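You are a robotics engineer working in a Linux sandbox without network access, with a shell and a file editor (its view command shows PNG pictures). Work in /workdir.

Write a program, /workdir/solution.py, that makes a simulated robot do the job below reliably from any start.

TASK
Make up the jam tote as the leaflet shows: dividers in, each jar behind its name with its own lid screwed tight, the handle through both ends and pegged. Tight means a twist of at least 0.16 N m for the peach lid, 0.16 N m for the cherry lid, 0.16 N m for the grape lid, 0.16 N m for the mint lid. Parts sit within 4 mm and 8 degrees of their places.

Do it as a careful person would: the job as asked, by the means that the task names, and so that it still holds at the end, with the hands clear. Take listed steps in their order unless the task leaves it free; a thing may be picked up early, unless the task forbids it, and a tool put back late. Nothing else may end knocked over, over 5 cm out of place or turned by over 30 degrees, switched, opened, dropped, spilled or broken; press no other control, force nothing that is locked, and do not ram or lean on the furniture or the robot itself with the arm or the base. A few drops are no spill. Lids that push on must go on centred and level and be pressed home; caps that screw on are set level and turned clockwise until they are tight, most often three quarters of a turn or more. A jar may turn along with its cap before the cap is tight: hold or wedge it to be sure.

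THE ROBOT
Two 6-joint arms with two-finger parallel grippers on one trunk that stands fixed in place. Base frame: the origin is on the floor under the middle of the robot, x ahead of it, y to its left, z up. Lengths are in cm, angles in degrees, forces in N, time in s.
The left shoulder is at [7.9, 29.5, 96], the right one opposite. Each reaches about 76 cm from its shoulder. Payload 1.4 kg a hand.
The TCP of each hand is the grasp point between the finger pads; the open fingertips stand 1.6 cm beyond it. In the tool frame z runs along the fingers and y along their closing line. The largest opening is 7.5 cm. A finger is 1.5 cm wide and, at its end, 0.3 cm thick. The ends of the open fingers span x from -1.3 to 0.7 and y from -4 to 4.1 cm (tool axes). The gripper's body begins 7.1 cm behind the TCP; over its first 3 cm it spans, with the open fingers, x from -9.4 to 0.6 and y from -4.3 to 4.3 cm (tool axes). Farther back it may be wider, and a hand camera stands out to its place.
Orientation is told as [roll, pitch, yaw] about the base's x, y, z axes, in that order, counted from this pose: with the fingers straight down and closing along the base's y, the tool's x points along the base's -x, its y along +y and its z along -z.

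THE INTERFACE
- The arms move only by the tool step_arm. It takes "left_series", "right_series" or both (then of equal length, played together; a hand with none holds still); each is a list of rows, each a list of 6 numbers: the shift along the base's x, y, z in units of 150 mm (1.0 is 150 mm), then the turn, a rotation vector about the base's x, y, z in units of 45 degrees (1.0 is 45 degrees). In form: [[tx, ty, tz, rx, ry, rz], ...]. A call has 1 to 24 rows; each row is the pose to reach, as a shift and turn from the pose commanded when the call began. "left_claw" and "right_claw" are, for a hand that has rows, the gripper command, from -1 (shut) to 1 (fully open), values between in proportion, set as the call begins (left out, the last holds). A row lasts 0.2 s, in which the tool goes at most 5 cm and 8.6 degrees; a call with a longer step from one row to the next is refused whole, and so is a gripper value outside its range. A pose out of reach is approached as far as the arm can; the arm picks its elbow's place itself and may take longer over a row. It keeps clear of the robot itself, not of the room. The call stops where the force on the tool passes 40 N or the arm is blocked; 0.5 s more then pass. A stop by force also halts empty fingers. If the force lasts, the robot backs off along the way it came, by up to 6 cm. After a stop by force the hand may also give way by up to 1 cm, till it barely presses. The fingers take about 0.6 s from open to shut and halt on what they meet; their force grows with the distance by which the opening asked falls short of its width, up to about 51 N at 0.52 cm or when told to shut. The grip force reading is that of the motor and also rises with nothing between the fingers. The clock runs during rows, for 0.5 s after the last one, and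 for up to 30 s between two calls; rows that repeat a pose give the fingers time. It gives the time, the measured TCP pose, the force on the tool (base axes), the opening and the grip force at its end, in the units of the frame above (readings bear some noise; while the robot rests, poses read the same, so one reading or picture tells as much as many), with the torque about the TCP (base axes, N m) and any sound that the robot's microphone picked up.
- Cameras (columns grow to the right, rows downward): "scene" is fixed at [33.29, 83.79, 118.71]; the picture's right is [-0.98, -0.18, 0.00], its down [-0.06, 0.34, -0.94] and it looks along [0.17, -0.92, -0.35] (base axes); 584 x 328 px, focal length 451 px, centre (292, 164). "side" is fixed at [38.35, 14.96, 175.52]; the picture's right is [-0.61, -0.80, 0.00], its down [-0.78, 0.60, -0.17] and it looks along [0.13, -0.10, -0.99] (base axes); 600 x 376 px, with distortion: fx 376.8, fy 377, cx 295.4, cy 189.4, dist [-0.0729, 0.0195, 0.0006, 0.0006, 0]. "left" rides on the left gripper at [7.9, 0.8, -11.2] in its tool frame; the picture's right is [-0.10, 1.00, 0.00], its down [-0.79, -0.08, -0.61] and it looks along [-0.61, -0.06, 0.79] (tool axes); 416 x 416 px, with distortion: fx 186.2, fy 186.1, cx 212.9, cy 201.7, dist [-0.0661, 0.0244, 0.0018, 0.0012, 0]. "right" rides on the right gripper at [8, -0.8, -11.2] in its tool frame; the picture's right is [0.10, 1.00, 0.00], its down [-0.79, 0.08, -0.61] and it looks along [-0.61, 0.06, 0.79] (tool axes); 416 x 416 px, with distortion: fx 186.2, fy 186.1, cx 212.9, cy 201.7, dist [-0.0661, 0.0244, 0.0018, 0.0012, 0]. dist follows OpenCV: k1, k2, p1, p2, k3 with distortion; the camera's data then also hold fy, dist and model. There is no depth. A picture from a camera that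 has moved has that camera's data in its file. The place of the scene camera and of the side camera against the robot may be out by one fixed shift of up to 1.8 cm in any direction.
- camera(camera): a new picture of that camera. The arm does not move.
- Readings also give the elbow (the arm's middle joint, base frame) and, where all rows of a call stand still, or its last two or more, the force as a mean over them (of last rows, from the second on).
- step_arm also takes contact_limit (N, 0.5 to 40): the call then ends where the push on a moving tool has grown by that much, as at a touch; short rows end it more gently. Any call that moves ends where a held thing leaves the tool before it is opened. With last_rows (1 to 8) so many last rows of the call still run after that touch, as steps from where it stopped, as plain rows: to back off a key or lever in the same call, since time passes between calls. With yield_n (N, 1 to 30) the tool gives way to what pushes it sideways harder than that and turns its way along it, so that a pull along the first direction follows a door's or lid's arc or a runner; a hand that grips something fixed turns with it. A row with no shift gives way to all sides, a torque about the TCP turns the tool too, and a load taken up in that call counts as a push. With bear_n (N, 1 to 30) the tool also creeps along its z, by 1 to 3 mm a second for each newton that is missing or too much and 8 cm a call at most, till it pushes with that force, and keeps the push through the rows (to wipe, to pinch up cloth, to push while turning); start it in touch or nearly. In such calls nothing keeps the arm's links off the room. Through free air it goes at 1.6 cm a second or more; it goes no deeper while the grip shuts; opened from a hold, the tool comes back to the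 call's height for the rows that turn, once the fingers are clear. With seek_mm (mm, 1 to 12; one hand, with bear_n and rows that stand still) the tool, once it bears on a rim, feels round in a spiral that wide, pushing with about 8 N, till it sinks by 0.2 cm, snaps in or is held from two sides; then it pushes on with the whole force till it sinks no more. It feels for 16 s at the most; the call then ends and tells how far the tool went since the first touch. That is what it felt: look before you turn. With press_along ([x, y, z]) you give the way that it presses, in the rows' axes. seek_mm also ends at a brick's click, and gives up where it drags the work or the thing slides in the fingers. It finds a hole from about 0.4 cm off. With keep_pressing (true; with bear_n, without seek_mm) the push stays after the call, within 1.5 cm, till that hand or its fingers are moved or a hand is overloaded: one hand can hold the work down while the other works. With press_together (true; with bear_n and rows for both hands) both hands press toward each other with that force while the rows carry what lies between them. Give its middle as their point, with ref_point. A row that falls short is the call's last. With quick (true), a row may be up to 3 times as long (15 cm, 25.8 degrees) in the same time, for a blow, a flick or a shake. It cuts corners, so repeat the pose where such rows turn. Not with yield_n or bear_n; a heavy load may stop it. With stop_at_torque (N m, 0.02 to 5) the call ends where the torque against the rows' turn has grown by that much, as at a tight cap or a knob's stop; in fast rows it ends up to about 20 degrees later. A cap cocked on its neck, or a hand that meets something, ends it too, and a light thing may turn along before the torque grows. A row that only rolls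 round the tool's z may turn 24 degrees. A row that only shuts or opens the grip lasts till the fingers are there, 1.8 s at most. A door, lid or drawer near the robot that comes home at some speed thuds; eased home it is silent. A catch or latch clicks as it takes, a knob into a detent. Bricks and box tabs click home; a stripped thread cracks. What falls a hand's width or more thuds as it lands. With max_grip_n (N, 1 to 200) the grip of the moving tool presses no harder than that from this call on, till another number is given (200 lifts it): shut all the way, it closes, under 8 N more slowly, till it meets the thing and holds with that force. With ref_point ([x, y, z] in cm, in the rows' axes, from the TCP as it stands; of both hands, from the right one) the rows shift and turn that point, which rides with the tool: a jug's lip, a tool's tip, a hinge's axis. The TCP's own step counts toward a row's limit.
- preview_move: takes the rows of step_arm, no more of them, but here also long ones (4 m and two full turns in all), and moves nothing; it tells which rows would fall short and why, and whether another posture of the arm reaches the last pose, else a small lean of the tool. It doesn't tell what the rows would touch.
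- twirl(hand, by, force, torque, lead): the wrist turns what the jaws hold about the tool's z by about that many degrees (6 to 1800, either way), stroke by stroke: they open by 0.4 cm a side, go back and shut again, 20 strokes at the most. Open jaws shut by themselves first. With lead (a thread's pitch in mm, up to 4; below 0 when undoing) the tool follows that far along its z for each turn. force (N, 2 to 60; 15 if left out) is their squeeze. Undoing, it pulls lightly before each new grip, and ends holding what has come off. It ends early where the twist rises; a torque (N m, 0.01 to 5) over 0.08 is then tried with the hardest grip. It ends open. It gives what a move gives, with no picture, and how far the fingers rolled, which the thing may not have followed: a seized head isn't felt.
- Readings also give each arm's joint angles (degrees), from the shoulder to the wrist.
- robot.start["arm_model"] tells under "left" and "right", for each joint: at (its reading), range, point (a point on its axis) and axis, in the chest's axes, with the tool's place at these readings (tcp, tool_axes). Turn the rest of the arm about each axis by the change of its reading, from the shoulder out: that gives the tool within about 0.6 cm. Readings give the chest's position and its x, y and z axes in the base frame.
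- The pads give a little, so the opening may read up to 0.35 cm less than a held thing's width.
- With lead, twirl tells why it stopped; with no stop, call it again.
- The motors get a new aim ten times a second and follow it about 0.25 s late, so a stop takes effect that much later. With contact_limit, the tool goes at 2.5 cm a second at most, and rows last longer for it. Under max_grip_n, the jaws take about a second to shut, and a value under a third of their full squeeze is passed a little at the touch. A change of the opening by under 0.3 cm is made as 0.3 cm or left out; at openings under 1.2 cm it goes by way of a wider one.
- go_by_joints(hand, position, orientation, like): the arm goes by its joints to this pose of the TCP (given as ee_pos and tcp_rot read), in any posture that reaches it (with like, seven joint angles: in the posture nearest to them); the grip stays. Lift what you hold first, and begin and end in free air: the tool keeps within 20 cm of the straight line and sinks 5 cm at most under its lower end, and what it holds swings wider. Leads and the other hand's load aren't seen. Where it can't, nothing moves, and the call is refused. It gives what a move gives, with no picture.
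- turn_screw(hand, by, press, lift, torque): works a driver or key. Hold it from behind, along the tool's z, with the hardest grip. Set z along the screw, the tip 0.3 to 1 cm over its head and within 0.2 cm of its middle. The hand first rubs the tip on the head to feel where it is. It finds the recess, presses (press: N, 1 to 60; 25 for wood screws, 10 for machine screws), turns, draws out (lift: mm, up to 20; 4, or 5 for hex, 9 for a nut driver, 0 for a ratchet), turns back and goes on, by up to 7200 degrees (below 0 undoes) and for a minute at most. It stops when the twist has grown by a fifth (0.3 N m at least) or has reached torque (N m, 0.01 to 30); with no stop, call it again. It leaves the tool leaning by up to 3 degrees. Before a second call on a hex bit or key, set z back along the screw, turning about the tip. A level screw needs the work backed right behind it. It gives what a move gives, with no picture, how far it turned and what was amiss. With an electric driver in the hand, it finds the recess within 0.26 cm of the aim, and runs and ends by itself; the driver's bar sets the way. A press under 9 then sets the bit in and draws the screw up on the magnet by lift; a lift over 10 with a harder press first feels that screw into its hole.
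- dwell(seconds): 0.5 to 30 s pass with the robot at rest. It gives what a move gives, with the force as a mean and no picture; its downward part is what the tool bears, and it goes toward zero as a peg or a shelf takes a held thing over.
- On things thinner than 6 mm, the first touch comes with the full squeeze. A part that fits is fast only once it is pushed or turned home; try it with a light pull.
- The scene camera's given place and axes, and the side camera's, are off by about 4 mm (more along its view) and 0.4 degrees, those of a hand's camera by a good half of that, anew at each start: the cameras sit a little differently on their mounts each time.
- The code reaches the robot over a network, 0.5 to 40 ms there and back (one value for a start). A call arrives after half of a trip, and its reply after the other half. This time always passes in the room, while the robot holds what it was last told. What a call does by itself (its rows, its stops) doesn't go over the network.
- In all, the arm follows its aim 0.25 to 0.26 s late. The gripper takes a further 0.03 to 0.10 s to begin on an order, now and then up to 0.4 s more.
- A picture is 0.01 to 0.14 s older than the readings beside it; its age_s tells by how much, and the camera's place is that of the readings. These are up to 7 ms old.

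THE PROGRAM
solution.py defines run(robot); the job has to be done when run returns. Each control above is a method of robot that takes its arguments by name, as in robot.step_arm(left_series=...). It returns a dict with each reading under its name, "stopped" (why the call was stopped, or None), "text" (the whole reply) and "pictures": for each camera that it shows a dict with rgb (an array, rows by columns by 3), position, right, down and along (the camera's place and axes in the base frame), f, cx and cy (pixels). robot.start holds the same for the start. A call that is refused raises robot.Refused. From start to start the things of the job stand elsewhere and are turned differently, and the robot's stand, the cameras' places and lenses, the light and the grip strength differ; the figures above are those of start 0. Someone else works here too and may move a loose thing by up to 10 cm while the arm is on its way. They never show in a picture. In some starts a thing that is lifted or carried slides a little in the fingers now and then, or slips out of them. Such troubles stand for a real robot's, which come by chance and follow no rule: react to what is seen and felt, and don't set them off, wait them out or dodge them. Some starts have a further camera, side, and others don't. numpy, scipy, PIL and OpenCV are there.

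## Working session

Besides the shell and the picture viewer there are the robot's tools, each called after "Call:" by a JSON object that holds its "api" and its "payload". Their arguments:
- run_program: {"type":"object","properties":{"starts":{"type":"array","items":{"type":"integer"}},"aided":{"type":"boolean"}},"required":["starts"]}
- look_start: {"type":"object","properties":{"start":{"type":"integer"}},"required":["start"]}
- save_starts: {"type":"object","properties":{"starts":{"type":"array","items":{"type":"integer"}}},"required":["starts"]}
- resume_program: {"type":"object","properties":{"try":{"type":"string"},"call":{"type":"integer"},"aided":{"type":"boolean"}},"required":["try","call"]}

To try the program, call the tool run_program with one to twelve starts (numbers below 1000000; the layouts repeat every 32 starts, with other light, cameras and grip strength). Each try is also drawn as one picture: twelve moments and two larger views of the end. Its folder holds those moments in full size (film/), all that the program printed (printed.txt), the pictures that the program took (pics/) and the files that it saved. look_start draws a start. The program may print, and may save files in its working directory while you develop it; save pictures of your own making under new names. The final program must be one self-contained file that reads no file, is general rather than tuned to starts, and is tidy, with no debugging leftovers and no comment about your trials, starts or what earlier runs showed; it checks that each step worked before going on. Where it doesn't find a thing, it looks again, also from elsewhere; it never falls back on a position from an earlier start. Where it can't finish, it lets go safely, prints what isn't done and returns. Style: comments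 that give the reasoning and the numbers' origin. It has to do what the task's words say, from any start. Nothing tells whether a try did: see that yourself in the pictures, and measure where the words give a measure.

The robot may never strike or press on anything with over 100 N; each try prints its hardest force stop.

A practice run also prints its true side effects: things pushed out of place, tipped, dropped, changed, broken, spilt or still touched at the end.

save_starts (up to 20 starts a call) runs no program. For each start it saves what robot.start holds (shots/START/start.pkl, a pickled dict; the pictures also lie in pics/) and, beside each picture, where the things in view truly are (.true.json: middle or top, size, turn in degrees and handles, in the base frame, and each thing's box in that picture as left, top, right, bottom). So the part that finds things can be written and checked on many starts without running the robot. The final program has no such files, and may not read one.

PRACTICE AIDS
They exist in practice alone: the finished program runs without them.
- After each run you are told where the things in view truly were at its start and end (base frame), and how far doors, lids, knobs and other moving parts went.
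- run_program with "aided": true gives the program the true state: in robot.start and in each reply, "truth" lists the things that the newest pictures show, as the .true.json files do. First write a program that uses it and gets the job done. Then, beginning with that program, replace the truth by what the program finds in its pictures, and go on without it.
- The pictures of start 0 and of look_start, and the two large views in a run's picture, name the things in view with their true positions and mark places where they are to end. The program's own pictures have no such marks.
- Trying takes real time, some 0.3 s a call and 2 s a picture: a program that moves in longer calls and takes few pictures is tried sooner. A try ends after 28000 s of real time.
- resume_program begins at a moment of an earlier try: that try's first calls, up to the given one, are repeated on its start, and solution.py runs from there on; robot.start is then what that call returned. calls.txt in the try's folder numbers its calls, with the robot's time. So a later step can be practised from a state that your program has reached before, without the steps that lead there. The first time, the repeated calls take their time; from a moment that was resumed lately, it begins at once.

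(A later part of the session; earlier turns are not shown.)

```bash
cd /workdir && cat src/60_arm.py src/87_lids.py
```

```text
# ---------------------------------------------------------------- the arms
# Two things are learnt on the way: where the hand truly is for given readings (from pictures), and
# by how much each joint trails its command (from readings). The first guesses are typical values
# measured on this kind of arm.

STIFFNESS = np.array([80, 80, 80, 10, 10, 10]) * DEG  # N m per degree of lag
PLAY = np.array([0.21, 0.06, 0.04, 0.04, 0.1, 0.05])  # degrees by which a link trails its motor
ROW_UNITS = np.array([15] * 3 + [45 * DEG] * 3)
WRIST = np.array([0, 0, 0, 1, 1, 1], bool)


class Trouble(Exception):
    """A step did not work out."""


class NoWay(Trouble):
    """An arm cannot get past the things or the other arm."""


class Filter:
    """A Kalman filter, from (name, first guess, sigma) blocks."""

    def __init__(self, *blocks):
        self.sigma = np.concatenate([sigma for _, _, sigma in blocks]).astype(float)
        self.x = np.concatenate([np.broadcast_to(x, len(sigma)) for _, x, sigma in blocks]).astype(float)
        self.P = np.diag(self.sigma ** 2)
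        ends = np.cumsum([len(sigma) for _, _, sigma in blocks])
        self.at = {name: slice(end - len(sigma), end) for (name, _, sigma), end in zip(blocks, ends)}

    def __getitem__(self, name):
        return self.x[self.at[name]]

    def fade(self, name, keep):
        """Forgets part of a block that holds only nearby."""
        k = np.ones(len(self.x))
        k[self.at[name]] = keep
        self.x *= k
        self.P = k[:, None] * self.P * k + np.diag((1 - k * k) * self.sigma ** 2)

    def observe(self, H, value, noise):
        S = H @ self.P @ H.T + noise
        miss = value - H @ self.x
        S += np.diag(np.maximum((miss / 2.5) ** 2 - np.diag(S), 0))  # outliers count for less
        gain = np.linalg.solve(S, H @ self.P).T
        self.x += gain @ miss
        self.P -= gain @ H @ self.P


class Arm:
    """One arm in the world frame, which is the board's. q holds the links' angles as read."""

    def __init__(self, robot, side):
        self.robot, self.side, self.sign = robot, side, 1 if side == "left" else -1
        self.base = np.eye(4)  # the robot's base in the world, set once the board is found
        self.kin = Kinematics(robot.start, side)
        self.other = self.held = None
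        self.shut = False
        self.pinch = 0.0  # the opening at which the held thing was taken
        self.errors = Filter(("offset", 0, [2.5] * 6), ("sag", (0, 0.02, 0.07, 0.31, 0.7, 0), (0.01, 0.03, 0.04, 0.1, 0.2, 0.01)),
                             ("local", 0, (0.06, 0.05, 0.06, 0.12, 0.12, 0.12)),
                             ("base", 0, [1.0] * 3 + [0.7 * DEG] * 3), ("tool", 0, [0.08] * 3 + [0.15 * DEG] * 3))
        self.lags = Filter(("weight", 0, (0.01, 0.02, 0.03, 0.1, 0.1, 0.01)),
                           ("friction", (0.45, 0.6, 0.7, 0.95, 0.8, 0.88) + PLAY, (0.1, 0.25, 0.25, 0.2, 0.15, 0.1)),
                           ("payload", 0, [0.15]), ("load", (0, 0.1, 0.1, 0.15, 0, 0), (0.01, 0.02, 0.04, 0.08, 0.01, 0.01)),
                           ("rising", 0, (0.08, 0.15, 0.18, 0.18, 0.14, 0.14)), ("falling", 0, (0.08, 0.15, 0.18, 0.18, 0.14, 0.14)))
        self.command = self.tool_in(robot.start)
        self.q = self.kin.solve(self.command)[0]
        self.way = np.zeros(6)  # each joint's last direction
        self.adrift = True  # the commanded pose is not known exactly
        self.lens = Picture(robot.start["pictures"][side])
        self.mount = inv(self.command) @ self.lens.told  # the camera in the tool frame
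        self.read(robot.start)

    def tool_in(self, reply):
        R = Rotation.from_euler("xyz", reply[self.side + "_tcp_rot"], degrees=True).as_matrix()
        return pose(reply[self.side + "_ee_pos"], R @ FINGERS_DOWN)

    def read(self, reply):
        self.gap, self.angles = reply[self.side + "_finger_gap"], reply[self.side + "_joint angles"]
        self.force, self.torque = (np.array(reply[self.side + name]) for name in ("_ft_force", "_wrist_torque"))
        motors = self.kin.solve(self.tool_in(reply))[0]
        q = motors - PLAY * np.clip((self.kin.solve(self.command)[0] - motors) / 0.4, -1, 1)
        moved = np.abs(q - self.q)
        self.errors.fade("local", np.exp(-moved.sum() / 80))
        for name in ("rising", "falling"):
            self.lags.fade(name, np.exp(-moved / 25 - moved.sum() / 400))
        self.q = q

    # -- where the hand truly is

    def ends(self):
        """The robot's base in the world, and the true tool in the nominal one."""
        base, tool = self.errors["base"], self.errors["tool"]
        return (self.base @ shifted(about(self.kin.base, exp_rot(base[3:])), base[:3]),
                pose(tool[:3], exp_rot(tool[3:])))

    def bend(self, q):
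        return self.errors["offset"] + self.errors["local"] + self.errors["sag"] * self.kin.gravity(q)

    def chain(self, q):
        """The true tool pose, joint places and joint axes for readings q."""
        base, tool = self.ends()
        T, points, axes = self.kin.chain(q + self.bend(q))
        return base @ T @ tool, apply(base, points), axes @ base[:3, :3].T

    def pose(self, q):
        return self.chain(q)[0]

    @property
    def T(self):
        return self.pose(self.q)

    def solve(self, T):
        """The readings at which the tool is truly at T, and their leeway to the limits."""
        base, tool = self.ends()
        true, short = self.kin.solve(inv(base) @ T @ inv(tool))
        q = true - self.bend(true - self.bend(true))
        return q, np.where(short > 0, -90.0, self.kin.leeway(q))

    def jacobian(self, q):
        return both(self.ends()[0]) @ self.kin.jacobian(q + self.bend(q))

    def doubt(self):
        """The hand's pose as an unknown for a match."""
        J, T = self.jacobian(self.q), self.T
        base = both(self.base)
        base[:3, 3:] = np.cross(self.base[:3, :3].T, T[:3, 3] - apply(self.ends()[0], self.kin.base)).T
        H = np.hstack([J, J * self.kin.gravity(self.q), J, base, both(T)])
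        spread = np.linalg.cholesky(H @ self.errors.P @ H.T + np.diag([0.015] * 3 + [0.03 * DEG] * 3) ** 2)
        free = Free(T[:3, 3], spread)
        free.gain = self.errors.P @ np.linalg.solve(spread, H).T
        return free

    def learn(self, free):
        """Takes over what a match found out about the hand's pose."""
        found = free.motion() @ self.T
        left = np.linalg.solve(free.spread, np.linalg.solve(free.spread, free.cov).T)
        step = free.gain @ free.z
        self.errors.x += step
        self.errors.P += np.diag((0.05 * step) ** 2) - free.gain @ (np.eye(6) - left) @ free.gain.T
        # The rest is a bending under load or the error of linearising, and holds only here.
        self.errors["local"][:] += np.linalg.solve(self.jacobian(self.q), twist(self.T, found))

    # -- moving

    def lag_terms(self, q, way):
        weight = self.kin.gravity(q)
        per_newton = np.zeros(6)
        if self.held:
            J, lever = self.kin.jacobian(q), self.kin.pose(q)[:3, :3] @ apply(self.held.local, self.held.shape.middle)
            per_newton = (J[2] + np.cross(J[3:].T, lever)[:, 2]) * 0.01 / DEG / STIFFNESS
        return np.column_stack([np.diag(weight), np.diag(way), per_newton, np.diag(way * np.abs(weight)),
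                                np.diag(way > 0), np.diag(way < 0)])

    def lag(self, q, way):
        return self.lag_terms(q, way) @ self.lags.x

    def noise(self, q):
        """The covariance with which moving joints miss their aims. The controller's own error is in
        the tool's pose, so a straight elbow magnifies it in the joints."""
        spread = np.linalg.solve(self.kin.jacobian(q), np.diag([0.05] * 3 + [0.09 * DEG] * 3))
        return spread @ spread.T + np.diag([0.04, 0.06, 0.06, 0.08, 0.08, 0.08]) ** 2

    def anchor(self):
        """Rows count from the commanded pose, which no reading tells after a stop. A move by joints
        to where the arm rests makes it known again."""
        command = self.kin.pose(self.kin.within(self.q + self.lag(self.q, np.zeros(6))))
        angles = Rotation.from_matrix(command[:3, :3] @ FINGERS_DOWN).as_euler("xyz", degrees=True)
        try:
            self.reply = self.robot.go_by_joints(hand=self.side, position=command[:3, 3].tolist(),
                                                 orientation=angles.tolist(), like=list(self.angles))
        except self.robot.Refused:
            return
        self.command, self.way, self.adrift = command, np.zeros(6), bool(self.reply["stopped"])
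        self.read(self.reply)

    def send(self, commands, **options):
        """Plays commanded joint angles, with rows put in wherever a step would be too long."""
        path, last, pace = [], self.kin.solve(self.command)[0], 3 if options.get("quick") else 1
        for c in self.kin.within(commands):
            step = twist(self.kin.pose(last), self.kin.pose(c))
            n = int(max(norm(step[:3]) / 4.4, norm(step[3:]) / (7.5 * DEG), np.abs(c - last).max() / 9) / pace) + 1
            path += list(self.kin.pose(np.linspace(last, c, n + 1)[1:]))
            last = c
        while path:
            part, path = path[:24], path[24:]
            rows = [(twist(self.command, T) / ROW_UNITS).tolist() for T in part]
            try:
                reply = self.robot.step_arm(**{self.side + "_series": rows}, **options)
            except self.robot.Refused as reason:
                raise Trouble(f"a move was refused: {reason}")
            self.command = part[-1]
            lost = reply["stopped"] or "out of reach" in reply["text"]
            for arm in (self, self.other) if lost else ():  # the controller now aims at about where they are
                arm.command, arm.adrift = arm.tool_in(reply), True
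            self.read(reply)
            self.other.read(reply)
            if lost:
                break
        self.reply = reply
        return not lost

    def follow(self, path, push=None, joints=None, free=True, hold=1, **options):
        """Moves through joint angles, each command leading by the joint's lag. `push` is a wrench
        (N, N m) to exert, or one for each row; `joints` are those that may move, and `free` says
        that the hand meets nothing, so that the lags can be learnt."""
        if self.adrift:
            self.anchor()
        start, resting = self.q, self.kin.solve(self.command)[0]
        pushes = np.broadcast_to(0 if push is None else push, (len(path), 6)) * [0.01, 0.01, 0.01, 1, 1, 1] / DEG
        path = np.vstack([start, path])
        moves = np.ptp(path, axis=0) > 0.08 if joints is None else joints
        way, turned, commands = self.way.copy(), start.copy(), []
        for before, q, wrench in zip(path, path[1:], pushes):
            now = np.where(moves & (np.abs(q - before) > 1e-3), np.sign(q - before), way)
            turned = np.where(now != way, before, turned)
            way = now
            lead = self.lag(q, way) + self.jacobian(q).T @ wrench * (1 / STIFFNESS + self.errors["sag"])
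            for at in (q,) if commands else (before, q):  # the first row takes up the slack
                commands.append(np.where(moves | (push is not None), at + lead, resting))
        done = self.send(commands + commands[-1:] * hold, **options)
        self.way = way
        self.check_load()
        went = (self.q - turned) * way
        k = moves & (went > 0.7)
        if free and push is None and k.any() and not self.adrift:
            self.lags.observe(self.lag_terms(self.q, way)[k], (commands[-1] - self.q)[k], self.noise(self.q)[np.ix_(k, k)])
        return done

    def check_load(self):
        if self.held and ("left the tool" in (self.reply["stopped"] or "") or self.gap < 0.6 * self.pinch):
            raise Trouble(f"the {self.held.name} slipped out")

    def carry_on(self, goal):
        """Adds a move to the standing command. Joints that go on the way they came then start together."""
        commands = self.kin.solve(self.command)[0] + self.line(goal, 0.5) - self.q
        self.send([*commands, commands[-1]])
        self.check_load()

    def line(self, goal, step=1.0, point=(0, 0, 0)):
        """Joint angles that take the tool to a pose, or as far toward it as the arm reaches, while
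        a point of the tool goes straight."""
        shift = pose(point)
        start = self.T @ shift
        x = twist(start, goal @ shift)
        n = int(max(norm(x[:3]) / step, norm(x[3:]) / (3 * step * DEG)) + 1.5)
        q, leeway = self.solve(np.array([twisted(start, u * x) @ inv(shift) for u in eased(n)]))
        within = np.logical_and.accumulate(leeway > min(self.kin.leeway(self.q), 0) - 3)
        return q[within] if within[0] else self.q[None]

    def grip(self, gap, rows=4):
        """Opens to a gap, or shuts fully when it is 0."""
        here, self.shut = self.kin.solve(self.command)[0], gap == 0
        self.send([here] * rows, max_grip_n=200, **{self.side + "_claw": 2 * gap / WIDEST - 1})

    def picture(self):
        return Picture(self.robot.camera(camera=self.side)["pictures"][self.side])


def eased(n):
    """n shares of a way, from the first step to the end, that start and stop gently."""
    u = np.arange(1, n + 1) / n
    return 1 - (1 - u) ** 2.3 * (1 + 1.6 * u)


def both(T):
    """Turns a twist by a pose's rotation."""
    return np.kron(np.eye(2), T[:3, :3])


# ---------------------------------------------------------------- lids
# No hand can reach the tote with its fingers upright, and the posts and neighbours leave little
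# room, so a lid is turned in strokes, the slanted hand swinging round it. Fingers cannot get at a jar
# in its cell; pressing it on the tote's floor holds it, with about 0.012 N m for each newton. The
# torque reading is too rough to tell 0.16 N m, so the press sets the twist: once the lid is home, it
# tightens until the jar turns along, at about 0.3 N m.

LID_OPENING = 5.3
CATCH_TURN, CATCH_PRESS = 45, 8  # degrees and N: lightly while the thread catches
RUN_TURN, RUN_PRESS = 310, 14  # 240 of thread, 20 of tightening, and a fifth more for the jar's creeping along
TIGHT_TURN, TIGHT_PRESS = 60, 24  # the twist grows by 0.01 N m a degree, and half of a stroke is at the full press
MOST_STROKES = 45
COURSES = np.arange(-180, 180, 2.5)


def lid_grips(courses, tilts):
    """Grips 2 mm short of the lid's middle, which keeps the fingertips off the tote's ends."""
    grips = grips_at((0, 0, 1.05), courses, tilts)
    grips[..., :3, 3] -= 0.2 * unit(grips[..., :3, 2] * (1, 1, 0))
    return grips


def cell(flavour):
    """A jar's place in the tote; at the ends 0.5 mm off the middle, so that its lid clears the post."""
    return pose((0, np.clip(CELL_Y[flavour], -7.9, 7.9), FLOOR_Z))


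def arcs(world, arm, flavour):
    """For each tilt, the best range of courses over which a hand can turn a lid: (merit, from, to)."""
    found, skip = [], [world.lids[flavour], world.jars[flavour]]
    at = pose(apply(world.tote.T @ cell(flavour), LID_SEAT * EZ))
    for row in rate(world, arm, at @ lid_grips(COURSES, TILTS), LID_OPENING, skip, 0.4):
        best = -np.inf, 0, 0
        for a, b in np.flatnonzero(np.diff(np.r_[0, row > -np.inf, 0])).reshape(-1, 2):
            for low, high in itertools.combinations(range(a, b), 2):
                if 3 <= high - low <= 28:
                    best = max(best, (np.log(high - low) + 0.4 * row[low:high + 1].min(), COURSES[high], COURSES[low]))
        found.append(best)
    return np.array(found)


def check_lid(world, flavour):
    """Looks with both cameras whether a lid sits level and centred on its jar, and gives its height."""
    lid, jar = world.lids[flavour], world.jars[flavour]
    for _ in range(2):
        jar.disturb()
        lid.disturb()
        if world.look(*world.arms, focus=[jar, lid]) and seen(lid, 0.3):
            break
        if world.tote.astray:
            raise Trouble("the tote was moved")
    else:
        lid.lose()
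        raise Trouble(f"the {lid.name} does not show on its jar")
    if lid.local[2, 3] > LID_REST + 0.2 or angle(lid.T[:3, 2], EZ) > 5:
        lid.put(lid.T, None, [0.1] * 3, [2] * 3)
        raise Trouble(f"the {lid.name} sits askew")
    return lid.local[2, 3]


def set_lid(world, flavour):
    """Sets a lid on its jar."""
    lid, jar = world.lids[flavour], world.jars[flavour]
    arm = place(world, lid, lid_grips(ROUND, TILTS), 2 * LID_R, jar, pose((0, 0, LID_REST)), ROUND,
                JAR_H - LID_REST, (0.08, 0.08, 0.15), (1.2, 1.2, 6))
    lid.turned = lid.tightened = 0.0
    withdraw(world, arm)
    lid.put(jar.T @ pose((0, 0, check_lid(world, flavour))), jar, (0.02, 0.02, 0.05), [0.3] * 3)


class Turner:
    """A hand at work on the lid of a jar in the tote, over the arc that suits best."""

    def __init__(self, world, flavour):
        self.world, self.flavour = world, flavour
        self.lid, self.jar = world.lids[flavour], world.jars[flavour]
        options = np.array([arcs(world, arm, flavour) for arm in world.arms])
        which, row = np.unravel_index(options[..., 0].argmax(), options.shape[:2])
        merit, self.start, self.end = options[which, row]
        if merit == -np.inf:
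            raise Trouble(f"no room to turn the {self.lid.name}")
        self.arm, self.tilt, self.strokes = world.arms[which], TILTS[row], 0
        self.centre = inv(lid_grips([0], [self.tilt])[0, 0])[:3, 3]  # the lid's, in the tool frame

    def offset(self):
        """From the middle of the cell to the lid, seen from above."""
        return (self.lid.T - self.world.tote.T @ cell(self.flavour))[:3, 3] * (1, 1, 0)

    def tool(self, course, follow=1):
        """The tool's pose on a course. Across the fingers it aims at the middle of the cell, so that
        shutting centres the jar; along them it follows the lid, or else aims at the middle too."""
        ahead, offset = turn(EZ, course)[:, 0], self.offset()
        return pose(self.lid.T[:3, 3] - offset + follow * ahead * (ahead @ offset)) @ lid_grips([course], [self.tilt])[0, 0]

    def straddle(self):
        """Brings the open fingers round the lid, and the other hand's camera to watch."""
        world, arm = self.world, self.arm
        approach(world, arm, self.tool(self.start), LID_OPENING)
        if not confirm(world, arm, world.tote):
            approach(world, arm, self.tool(self.start), LID_OPENING)
        watch(world, arm, [*map(self.tool, np.linspace(self.start, self.end, 4)), arm.T], outline(self.lid.shape, self.lid.T))
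        check_lid(world, self.flavour)
        descend(arm, self.tool(self.start))

    def swing(self, course):
        """Takes the open fingers round the lid to a course, and looks. Gives the lid's height."""
        self.arm.follow(self.arm.line(self.tool(course), 1.3, self.centre), hold=2)
        return check_lid(self.world, self.flavour)

    def pinch(self, course):
        if not settle(self.world, self.arm, self.tool(course), GRIP_POINT, (0.25, 0.25, 0.2), (3, 3, 5), 5, [self.jar]):
            raise Trouble(f"the fingers do not get round the {self.lid.name}")
        self.arm.grip(0)
        if abs(self.arm.gap - 2 * LID_R) > 0.45:
            raise Trouble(f"the fingers missed the {self.lid.name}")

    def release(self):
        tote = self.world.tote
        self.arm.grip(LID_OPENING)
        self.jar.put(tote.T @ cell(self.flavour), tote, (0.15, 0.15, 0.01), [0.2] * 3)
        tote.disturb(0.3)

    def stroke(self, press, most=90):
        """Bears down on the gripped lid, turns it clockwise and eases off, all in one brisk move that
        turns from the start, since an arm that stands under a hard press is stopped as blocked.
        Gives the degrees made."""
        arm, before = self.arm, self.arm.T
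        end = max(self.end, self.start - most)
        way = twist(before @ pose(self.centre), self.tool(end, 0) @ pose(self.centre))
        shares = np.linspace(0, 1, max(7, int((self.start - end) / 6)))[1:]
        q = arm.solve(np.array([twisted(before @ pose(self.centre), u * way) @ pose(-self.centre) for u in np.r_[shares, 1, 1]]))[0]
        down = -np.outer(press * np.r_[0.4, 0.8, np.ones(len(shares) - 2), 0.5, 0], EZ)
        arm.follow(q, push=np.c_[down, np.cross(arm.pose(q)[:, :3, :3] @ self.centre, down) / 100], quick=True)
        self.strokes += 1
        if self.strokes > MOST_STROKES:
            raise Trouble(f"the {self.lid.name} does not turn")
        return 0 if arm.reply["stopped"] else -twist(before, arm.T)[5] / DEG


def screw_lid(world, flavour):
    """Runs a lid down its thread and tightens it, then shoves the jar to the middle of its cell."""
    turner = Turner(world, flavour)
    turner.straddle()
    lid, height = turner.lid, check_lid(world, flavour)
    dev('turner', flavour, turner.arm.side, turner.tilt, turner.start, turner.end, rel(world, flavour))
    while lid.tightened < TIGHT_TURN:
        if lid.turned > 2 * RUN_TURN:
            raise Trouble(f"the {lid.name} does not go down its thread")
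        turner.pinch(turner.start)
        if lid.turned < RUN_TURN or height > LID_SEAT + 0.13:
            lid.turned += turner.stroke(CATCH_PRESS if lid.turned < CATCH_TURN else RUN_PRESS)
        else:
            lid.tightened += turner.stroke(TIGHT_PRESS, 24)
        turner.release()
        height = turner.swing(turner.start)
        dev('stroke total %.0f + %.0f z %.2f' % (lid.turned, lid.tightened, height), turner.offset()[:2], lid.support, rel(world, flavour))
    for course in (turner.start, turner.end) * 2:
        if norm(turner.offset()) < 0.25:
            break
        turner.swing(course)
        turner.pinch(course)
        turner.release()
        check_lid(world, flavour)
        dev('centred', turner.offset()[:2], rel(world, flavour))
    lid.tight = True
    withdraw(world, turner.arm)
```

```bash
cd /workdir && cat src/70_world.py src/75_paths.py
```

```text
# ---------------------------------------------------------------- what lies where

BOARD_HEIGHT = 74.8  # of its top above the floor; the match with the pictures settles the rest
GRID = 0.3  # cm per cell of the maps in which things are searched for


class Thing:
    """A loose part. It rides on its parent: the tote, a jar, the bar, a hand, or nothing."""

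    def __init__(self, name, shape, colour, yaws, weight, solid=None):
        self.name, self.shape, self.colour, self.yaws, self.solid = name, shape, colour, yaws, solid or shape
        self.weight = weight  # N, as the arms' sag shows it
        self.parent = self.local = self.rest = None  # rest: how it lay before it was taken
        self.support = 0.0, 0
        self.last = None  # where it was when it got lost
        self.astray = False  # it did not show where it should
        self.missed = False  # a search for it was in vain
        self.handled = False  # only then may it be in the tote, or have fallen over
        self.shunned = []  # (arm, tool axes) of grips that have failed on it
        self.turned = self.tightened = 0.0  # of a lid: the degrees made down its thread, and beyond
        self.tight = False

    @property
    def T(self):
        return self.parent.T @ self.local if self.parent else self.local

    def put(self, T, parent=None, cm=(0.3, 0.3, 0.02), degrees=(0.2, 0.2, 3)):
        """Sets its pose, and how unsure that is along and about its own axes, the third taken upright."""
        self.parent, self.local = parent, inv(parent.T) @ T if parent else T
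        spread = both(align(EZ, T[2, :3])) * np.r_[cm, np.multiply(degrees, DEG)]
        spread[5] *= 1 if len(self.yaws) > 1 else 0.01  # a round thing's turn does not show
        self.cov = self.play = spread @ spread.T + 1e-12 * np.eye(6)
        self.astray = self.missed = False

    def lose(self):
        self.last, self.parent, self.local = self.T, None, None

    def disturb(self, share=1.0):
        self.cov = self.cov + share ** 2 * self.play

    def rides_on(self, what):
        return self.parent is what or isinstance(self.parent, Thing) and self.parent.rides_on(what)

    def seen_from(self, host):
        """Its pose in the frame of something that it rides on, or is."""
        return np.eye(4) if self is host else self.parent.seen_from(host) @ self.local

    def doubt(self, wide):
        return Free(self.T[:3, 3], both(self.T) @ np.linalg.cholesky(self.cov + wide ** 2 * self.play))


def resting(thing, R):
    """The pose of a thing with axes R that rests on the board, its middle over the origin."""
    x, y, _ = R @ thing.solid.middle
    return pose((-x, -y, -(np.vstack(thing.solid.corners) @ R[2]).min()), R)


def colour_map(views, colours, z, xs, ys, scene=()):
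    """A map of how much the plane at height z looks like any of some colours, averaged over the views.
    Cells that no view shows, being out of frame or behind the scene, read as undecided, and so do
    those whose colour is that of the known thing beyond them."""
    points = np.stack(np.broadcast_arrays(xs[None], ys[:, None], z), -1).reshape(-1, 3)
    total, weight = np.full(len(points), 0.03), np.full(len(points), 0.15)
    for picture, camera, hands in views:
        local = apply(inv(camera), points)
        pixels = picture.project(local)
        seen = picture.inside(pixels)
        tint = chroma(picture.colours(pixels.reshape(len(ys), -1, 2))).reshape(-1, 2)[seen]
        far, material = cast(list(scene) + hands, camera, unit(local[seen]))[:2]
        like = np.max([likeness(tint, CHROMA[MATERIAL[colour]]) for colour in colours], 0)
        counts = (far > np.linalg.norm(local[seen], axis=1) - 0.2) * (1 - like * (material != UNKNOWN) * likeness(tint, CHROMA[material]))
        total[seen] += counts * like * counts
        weight[seen] += counts
    return (total / weight).reshape(len(ys), -1).astype(np.float32)


def best_places(image, xs, ys, shape, attitude, yaws, count):
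    """The (merit, pose) at which a shape's outline, seen from above, is best filled in a colour map."""
    step, found = xs[1] - xs[0], []
    n = int((shape.radius * 2 + 1.5) / step)
    for yaw in yaws:
        T = flat(0, 0, yaw) @ attitude
        corners = apply(T, np.vstack(shape.corners))[:, :2]
        outline = cv2.convexHull(np.rint(8 * (corners / step + n)).astype(np.int32))
        inner = cv2.fillConvexPoly(np.zeros((2 * n + 1,) * 2, np.float32), outline, 1, shift=3)
        ring = cv2.dilate(inner, np.ones((9, 9))) - cv2.dilate(inner, np.ones((3, 3)))
        merit = cv2.filter2D(image, -1, inner / inner.sum() - 0.9 * ring / ring.sum(), borderType=cv2.BORDER_REPLICATE)
        peaks = np.argwhere(merit == cv2.dilate(merit, np.ones((7, 7))))
        for i, j in peaks[np.argsort(-merit[tuple(peaks.T)])[:count]]:
            found.append((float(merit[i, j]), shifted(T, (xs[j], ys[i], 0))))
    best = []
    for merit, T in sorted(found, key=lambda f: -f[0]):
        if all(norm(apply(T, shape.middle) - apply(U, shape.middle)) > 1.5 for _, U in best):
            best.append((merit, T))
    return best[:count]


def find_board(pictures):
    """The board's pose in the base frame, to a centimetre or two, from its blue."""
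    views = [(p, p.told, []) for p in pictures]
    xs, ys = np.arange(25, 100, 0.8), np.arange(-60, 60, 0.8)
    image = colour_map(views, ["board"], BOARD_HEIGHT, xs, ys)
    return best_places(image, xs, ys, BOARD, pose((0, 0, BOARD_HEIGHT)), np.arange(-30, 31, 2), 1)[0][1]


def hand_shapes(gap):
    return [(FINGERS[k], pose((0, k * gap / 2, 0))) for k in (-1, 1)] + [(PALM, np.eye(4))]


class World:
    def __init__(self, robot):
        self.robot = robot
        self.arms = self.left, self.right = Arm(robot, "left"), Arm(robot, "right")
        self.left.other, self.right.other = self.right, self.left
        self.tote = Thing("tote", TOTE, "wood", np.arange(-60, 61, 6), 2.0)
        self.bar = Thing("handle", BAR, "walnut", np.arange(-90, 90, 3), 0.35)
        self.dividers = [Thing("divider", DIVIDER, "walnut", np.arange(-90, 90, 15), 0.07) for _ in SLOT_Y]
        self.pegs = [Thing("peg", PEG, "peg", [0], 0.02) for _ in range(2)]
        self.jars = {f: Thing(f + " jar", JARS[f], f + " jam", [0], 1.05, GLASS) for f in FLAVOURS}
        self.lids = {f: Thing(f + " lid", LIDS[f], f, [0], 0.13) for f in FLAVOURS}
        self.things = [self.tote, self.bar, *self.jars.values(), *self.lids.values(), *self.dividers, *self.pegs]
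        self.views = []  # recent pictures, with their cameras' true poses and the hands in them

    @property
    def known(self):
        return [t for t in self.things if t.local is not None]

    def with_riders(self, thing):
        return [t for t in self.things if t is thing or t.rides_on(thing)]

    def shapes(self, skip=()):
        return [(BOARD, np.eye(4))] + [(t.shape, t.T) for t in self.known if t not in skip]

    def hands(self):
        return [(shape, arm.T @ T) for arm in self.arms for shape, T in hand_shapes(arm.gap)]

    def compare(self, arms, pictures, known, focus, wide):
        """Matches pictures with the model, the loose things in `focus` being `wide` times less sure."""
        doubts = {arm: arm.doubt() for arm in self.arms}
        doubts.update({t: t.doubt(wide * (t in focus and not isinstance(t.parent, Thing))) for t in known})
        chain = lambda owner: (chain(getattr(owner, "parent", None)) + [doubts[owner]]) if owner else []
        capped = [lid.parent for lid in self.lids.values()]  # a lid shows far better than its jar
        things = [Placed(t.shape, t.T, chain(t), t, t not in capped) for t in known]
        hands = [Placed(shape, a.T @ T, chain(a), measure=False) for a in self.arms for shape, T in hand_shapes(a.gap)]
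        match = Match([(Placed(picture, arm.T @ arm.mount, chain(arm)), [Placed(BOARD, np.eye(4)), *things, *hands])
                       for arm, picture in zip(arms, pictures)])
        for arm in arms:
            match.search([doubts[arm]], 2.5 if wide > 3 else 1.0)
        for thing in focus:
            match.search([doubts[thing]])
        return match.refine(), doubts, sorted(things, key=lambda placed: len(placed.chain))

    def best_match(self, arms, pictures, known, focus):
        """Compares ever more widely till all fits. None if the pictures do not fit at all."""
        best, best_merit, focus = None, -np.inf, [t for t in focus if t in known]
        for wide in (0, 2, 5):
            trial = self.compare(arms, pictures, known, focus, wide)
            fits = [trial[0].support(view=k) for k in range(len(arms))]
            shares = [share for share, count in fits + [trial[0].support(t) for t in focus] if count >= 12]
            if all(share > 0.4 and count > 40 for share, count in fits):
                if sum(shares) > best_merit + 0.1:  # a wider search has to fit clearly better
                    best, best_merit = trial, sum(shares)
                if min(shares) > 0.47:
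                    break
        return best

    def look(self, *arms, focus=()):
        """Takes a picture with each arm's camera and brings hands and things into line with it.
        Things in `focus` are searched for nearby. False if nothing fits."""
        pictures, tote = [arm.picture() for arm in arms], self.tote
        for thing in self.known:
            thing.disturb(0.15)
        best = self.best_match(arms, pictures, self.known, focus)
        share, count = best[0].support(tote) if best else (0, np.inf)
        if tote.local is not None and share < 0.3 and count > 60:  # a tote that has moved would spoil the fit
            moved = self.with_riders(tote)
            best = self.best_match(arms, pictures, [t for t in self.known if t not in moved], focus)
            for thing in moved if best else ():
                thing.support, tote.astray = (0.0, 0), True
        if best is None:
            return False
        self.match, doubts, things = best
        for arm in self.arms:
            arm.learn(doubts[arm])
        for placed in things:
            thing, T = placed.name, placed.T
            thing.local = inv(thing.parent.T) @ T if thing.parent else T
            thing.cov = both(T).T @ doubts[thing].cov @ both(T)
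            thing.support = self.match.support(thing)
            if thing.support[1] >= 25:
                thing.astray = thing.support[0] < 0.2
        self.views = self.views[-5:] + [(picture, arm.T @ arm.mount, self.hands()) for arm, picture in zip(arms, pictures)]
        return True

    def align_camera(self, arm, pictures):
        """Corrects a camera's place on its hand from where the open fingers show."""
        free = Free(arm.mount[:3, 3], np.diag([0.2] * 3 + [0.2 * DEG] * 3))
        hand = [Placed(shape, T, measure=shape is not PALM) for shape, T in hand_shapes(arm.gap)]
        match = Match([(Placed(picture, arm.mount, [free]), hand) for picture in pictures])
        match.search()
        if match.refine().support()[0] > 0.3:
            arm.mount = free.motion() @ arm.mount

    # -- finding things

    def attitudes(self, thing):
        """The ways in which a thing may rest on the board."""
        falls = thing in self.pegs or thing.handled and thing in [*self.dividers, *self.jars.values()]
        return [resting(thing, R) for R in [np.eye(3), turn(EX, 90)][:1 + falls]]

    def seats(self, thing):
        """The places that are made for a thing, on the board and in the tote, as (host, position)."""
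        tote, flavour = self.tote, thing.name.split()[0]
        if thing in self.pegs:
            seats = [(None, (-10.5, y, 0.2)) for y in (-3.8, -8.2)] + [(self.bar, (0, y, PEG_Z)) for y in pm(PEG_Y)]
        elif thing in self.dividers:
            seats = [(None, (STAND_X, y, 0)) for y in STAND_Y] + [(tote, (0, y, FLOOR_Z)) for y in SLOT_Y]
        elif thing is self.bar:
            seats = [(None, (11.5, -4, 1.8)), (tote, (0, 0, HOLE_Z - 0.1))]
        elif thing in self.jars.values():
            seats = [(tote, (0, CELL_Y[flavour], FLOOR_Z))]
        else:
            seats = [] if thing is tote else [(self.jars[flavour], (0, 0, z)) for z in (LID_REST, LID_SEAT)]
        return [(host, p) for host, p in seats if host is None or thing.handled and host.local is not None]

    def fit(self, thing, T, views, cm, degrees):
        """Matches a thing near a pose. Gives the share of its edges found, their number, and the pose."""
        upright = T[2, 2] > 0.7
        lean = 5 if thing in self.pegs and upright else 0.3
        yaw = 0.01 if upright and len(thing.yaws) == 1 else degrees
        free = Free(apply(T, thing.shape.middle), np.diag([cm, cm, 0.03, lean * DEG, lean * DEG, yaw * DEG]))
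        group = self.with_riders(thing)
        placed = [Placed(t.shape, T @ t.seen_from(thing), [free], t, t is thing or t.shape in LIDS.values()) for t in group]
        rest = self.shapes(group)
        match = Match([(Placed(picture, camera), placed + [Placed(*s, measure=False) for s in rest + hands])
                       for picture, camera, hands in views])
        match.search()
        return (*match.refine().support(), free.motion() @ T)

    def find(self, thing, views):
        """Searches the views for a thing and takes the best place if its edges are there."""
        xs, ys = np.arange(-24, 22, GRID), np.arange(-36, 36, GRID)
        others = self.with_riders(thing)
        guesses = [(host.T @ pose(p) if host else pose(p), 0.3, 3, host) for host, p in self.seats(thing)]
        for attitude in self.attitudes(thing):
            z = min(apply(attitude, thing.shape.middle + EZ * (thing in self.pegs))[2], 2.6)
            image = colour_map(views, {t.colour for t in others}, z, xs, ys, self.shapes(others))
            yaws = thing.yaws if attitude[2, 2] > 0.7 or len(thing.yaws) > 1 else np.arange(0, 360, 20)
            guesses += [(T, 0.6, (yaws[-1] - yaws[0]) / len(yaws), None)
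                        for merit, T in best_places(image, xs, ys, thing.shape, attitude, yaws, 4) if merit > 0.12]
        best, best_merit = None, 0.43  # true places score 0.55 to 0.85, false ones up to 0.35
        inside = np.array([c.mean(0) for c in thing.solid.corners])
        for T, cm, degrees, host in guesses:
            if (np.abs(T[:2, 3]) > BOARD.high[0, :2]).any():
                T = shifted(T, BOARD.low[0, 2] * EZ)  # on the table beside the board
            share, count, T = self.fit(thing, T, views, cm, degrees)
            points = apply(T, inside)
            taken = any((t.solid.distance(apply(inv(t.T), points), np.ones(len(points))) < 0.1).any()
                        for t in self.known if t not in others and t is not host)
            merit = share * count / (count + 8)
            if merit > best_merit and not taken:
                best, best_merit = (T, host), merit
            if best_merit > 0.65:
                break
        if best is not None:
            thing.put(*best)
            for y in STAND_Y if thing in self.dividers else ():  # a stand keeps a divider straight
                seat = pose((thing.T[0, 3], y, 0))
                if abs(seat[0, 3] - STAND_X) < 2 and np.abs(thing.T - seat).max() < 0.3:
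                    thing.put(seat, None, (0.3, 0.05, 0.02), (0.2, 0.2, 0.5))
        return best is not None


# ---------------------------------------------------------------- keeping clear

RNG = np.random.default_rng(1)
ROOM = 1.3  # clearance on the way, where the hand strays by up to a centimetre
NO_BALLS = np.zeros((0, 4))


def load_balls(thing, grip):
    """Points on and in a thing, in the frame of the tool that holds it with `grip` (thing in tool)."""
    points, middle = thing.solid.points[::7], thing.solid.middle
    points = np.vstack([points, middle + (points[::3] - middle) * (0.5, 0.5, 1)])
    return np.c_[apply(grip, points), np.zeros(len(points))]


def arm_balls(arm, q, balls):
    """Hand balls (tool frame) and balls along the links in the world, for a stack of joint angles."""
    T, joints, axes = arm.chain(np.atleast_2d(q))
    hand = balls[:, :3] @ T[:, :3, :3].transpose(0, 2, 1) + T[:, None, :3, 3]
    shoulder, elbow, pitch, wrist = joints[:, 1:5].transpose(1, 0, 2)
    # The forearm starts 6 cm above the elbow, and the yaw motor stands out 10 cm from the wrist.
    crook = elbow + 6 * unit(np.cross(pitch - elbow, axes[:, 2]))
    links = [np.linspace(a, b, n, axis=1) for a, b, n in (((shoulder + elbow) / 2, elbow, 4), (crook, pitch, 7),
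                                                         (wrist, wrist - 6.5 * axes[:, 4], 3))]
    return np.concatenate([hand, *links], 1), np.r_[balls[:, 3], np.full(14, 3.7)]


def own_balls(arm, gap=None, coarse=False):
    balls = hand_balls(arm.gap if gap is None else gap)
    if coarse:
        balls = np.vstack([balls[:-len(BODY_BALLS):3], BODY_BALLS])
    return np.vstack([balls, load_balls(arm.held, arm.held.local)]) if arm.held else balls


def clearances(world, arm, q, balls, skip=(), others=None, reach=2.5):
    """The distance (up to `reach`) from each ball of an arm to everything else, for a stack of joint
    angles. `others` are joint angles of the other arm to keep clear of instead of its present ones."""
    points, radii = arm_balls(arm, q, balls)
    count, points = len(points), points.reshape(-1, 3)
    radii = np.tile(radii, count)
    x, y, z = points.T
    # The table ends 4 cm before the board. Off the board nothing else is modelled, so stay high: the
    # leaflet leans behind it, a heap of cloth may lie on its left, and the robot's stand is in front.
    far = np.minimum.reduce([np.maximum(z + 0.8, -22 - x), 0.89 * (18.5 - x) + 0.45 * z,
                             np.maximum.reduce([33 - np.abs(y), z - np.where(y > 0, 10.5, 2), -12 - x]),
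                             np.maximum(x + 50, z - 25)])
    solids = [(BOARD, np.eye(4))] + [(t.solid, t.T) for t in world.known if t not in skip and not t.rides_on(arm)]
    low = np.flatnonzero(z - radii < max(apply(T, s.middle)[2] + s.radius for s, T in solids[1:] or solids) + reach)
    for shape, T in solids:
        far[low] = np.minimum(far[low], shape.distance(apply(inv(T), points[low]), radii[low] + reach))
    if others is None or len(others):
        centres, sizes = arm_balls(arm.other, arm.other.q if others is None else others, own_balls(arm.other, coarse=True))
        sizes, centres = np.tile(sizes, len(centres)) + 2.0, centres.reshape(-1, 3)
        near = np.flatnonzero(box_distance(points, centres.min(0), centres.max(0)) < radii + sizes.max() + reach)
        far[near] = np.minimum(far[near], (cdist(points[near], centres) - sizes).min(1))
    return np.minimum((far - radii).reshape(count, -1), reach)


def clearance(*args, **options):
    return clearances(*args, **options).min(1)


def span(arm, a, b):
    """About how far the farthest part of the hand goes between two postures."""
    A, B = arm.pose(a), arm.pose(b)
    return max(norm(B[:3, 3] - A[:3, 3]), 0.3 * np.abs(b - a).max(), 15 * norm(twist(A, B)[3:]))


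def standoff(world, arm, T, balls, others=None):
    """A pose in the open from which the tool can go straight to T."""
    back = -T[:3, 2] * (1, 1, 0)
    shifts = np.array([(side[0], side[1], up) for up in (2, 3.5, 6, 9) for side in
                       [(0, 0), *(k * unit(back)[:2] for k in (1.5, 3)), (1.5, 0), (-1.5, 0), (0, 1.5), (0, -1.5)]])
    shares = np.linspace(0, 1, 15) ** 1.2
    q, leeway = arm.solve(poses(T[:3, 3] + shifts[:, None] * shares[:, None], T[:3, :3]))
    each = clearances(world, arm, q.reshape(-1, 6), balls, others=others, reach=ROOM + 0.3).reshape(*leeway.shape, -1)
    clear = each.min(2)
    # No part of the hand should pass a thing closer than it ends up to anything.
    squeeze = np.maximum(np.minimum(each[:, :1], 0.7) - each, 0).max((1, 2))
    merit = (clear[:, -1] - 2 * squeeze + 3 * np.minimum(clear - clear[:, :1], 0).min(1) + np.minimum(clear, 0.8).mean(1)
             - np.abs(shifts) @ (0.1, 0.1, 0.02) - 9 * (leeway.min(1) < 1) - 9 * (clear.min(1) < min(clear[0, 0], 0) - 0.03))
    return shifted(T, shifts[merit.argmax()])


def route(world, arm, goal):
    """Postures to pass on the way to a goal: none, one or two, each leg straight in the joints."""
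    balls, start = own_balls(arm, coarse=True), arm.q
    ends = clearance(world, arm, np.array([start, goal]), balls)
    checked = {}

    def free(a, b):
        if (a, b) not in checked:
            q = np.linspace(nodes[a], nodes[b], int(span(arm, nodes[a], nodes[b]) / 1.2) + 3)
            # Next to a tight start or goal the full room cannot be asked for.
            need = np.minimum.reduce([np.full(len(q), ROOM)] + [
                room - 0.15 + 0.1 * np.abs(q - end).max(1) for room, end in zip(ends, (start, goal))])
            checked[a, b] = (clearance(world, arm, q, balls, reach=ROOM + 0.1) > need - 1e-6).all()
        return checked[a, b]

    nodes = [start, goal]
    if free(0, 1):
        return [goal]
    for low, high, scatter in ((2, 9, 1), (4, 15, 1.5), (10, 18, 0.5), (8, 26, 3), (16, 26, 1)):  # ever higher
        shares = RNG.choice([0, 0, 0.25, 0.5, 0.75, 1, 1], 70)[:, None]
        T = arm.pose(start + shares * (goal - start) + RNG.normal(size=(70, 6)) * 4 * max(scatter - 1, 0))
        T[:, :3, 3] += RNG.normal(size=(70, 3)) * 1.5 * scatter + np.outer(RNG.uniform(low, high, 70), (-0.3, 0, 1))
        q, leeway = arm.solve(T)
        nodes[2:] = q[(leeway > 3) & (clearance(world, arm, q, balls) > ROOM + 0.3)]
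        checked.clear()
        places = np.hstack([arm.pose(np.array(nodes))[:, :3, 3], 0.2 * np.array(nodes)])
        d = cdist(places, places)
        cost = d[0][:, None] + d + d[1][None] + 3 * (d > 0)
        for a, b in zip(*np.unravel_index(np.argsort(cost, None), cost.shape)):
            if min(a, b) > 1 and free(0, a) and free(b, 1) and (a == b or free(a, b)):
                return [nodes[i] for i in dict.fromkeys((a, b, 1))]
            if len(checked) > 160:
                break
    raise NoWay(f"no free way for the {arm.side} arm")


def swing(arm, postures, pace=2.6):
    """Moves straight in the joints from posture to posture. False if the arm was stopped."""
    path, last = [], arm.q
    for q in postures:
        path += list(last + np.outer(eased(int(span(arm, last, q) / pace) + 2), q - last))
        last = q
    return arm.follow(path, hold=2)


def withdraw(world, arm):
    """Takes the hand out into the open, if it is close to something. A held thing is first lifted
    straight out of whatever it sits in."""
    if arm.held:
        ups = np.arange(0, 4.5, 0.3)
        q = arm.solve(poses(arm.T[:3, 3] + np.outer(ups, EZ), arm.T[:3, :3]))[0]
        room = clearance(world, arm, q, load_balls(arm.held, arm.held.local), others=[], reach=0.35)
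        if room.argmax():  # a shorter lift might be lost in the joints' friction
            arm.follow(arm.line(shifted(arm.T, max(ups[room.argmax()] + 0.3, 1.5) * EZ), 0.6), free=False)
    balls = own_balls(arm)
    if clearance(world, arm, arm.q, balls, others=[])[0] < ROOM:
        arm.follow(arm.line(standoff(world, arm, arm.T, balls)), free=False)


def travel(world, arm, T):
    """Takes the tool to a pose in the open."""
    goal, leeway = arm.solve(T)
    if leeway < 0:
        raise Trouble(f"out of the {arm.side} arm's reach")
    for _ in range(2):
        withdraw(world, arm)
        if swing(arm, route(world, arm, goal)):
            return
        if not arm.reply["stopped"]:
            raise NoWay(f"the {arm.side} arm would meet the robot")
        if "blocked" not in arm.reply["stopped"]:  # that alone may be no more than friction
            break
    raise Trouble(f"the {arm.side} arm was stopped: {arm.reply['stopped']}")
```

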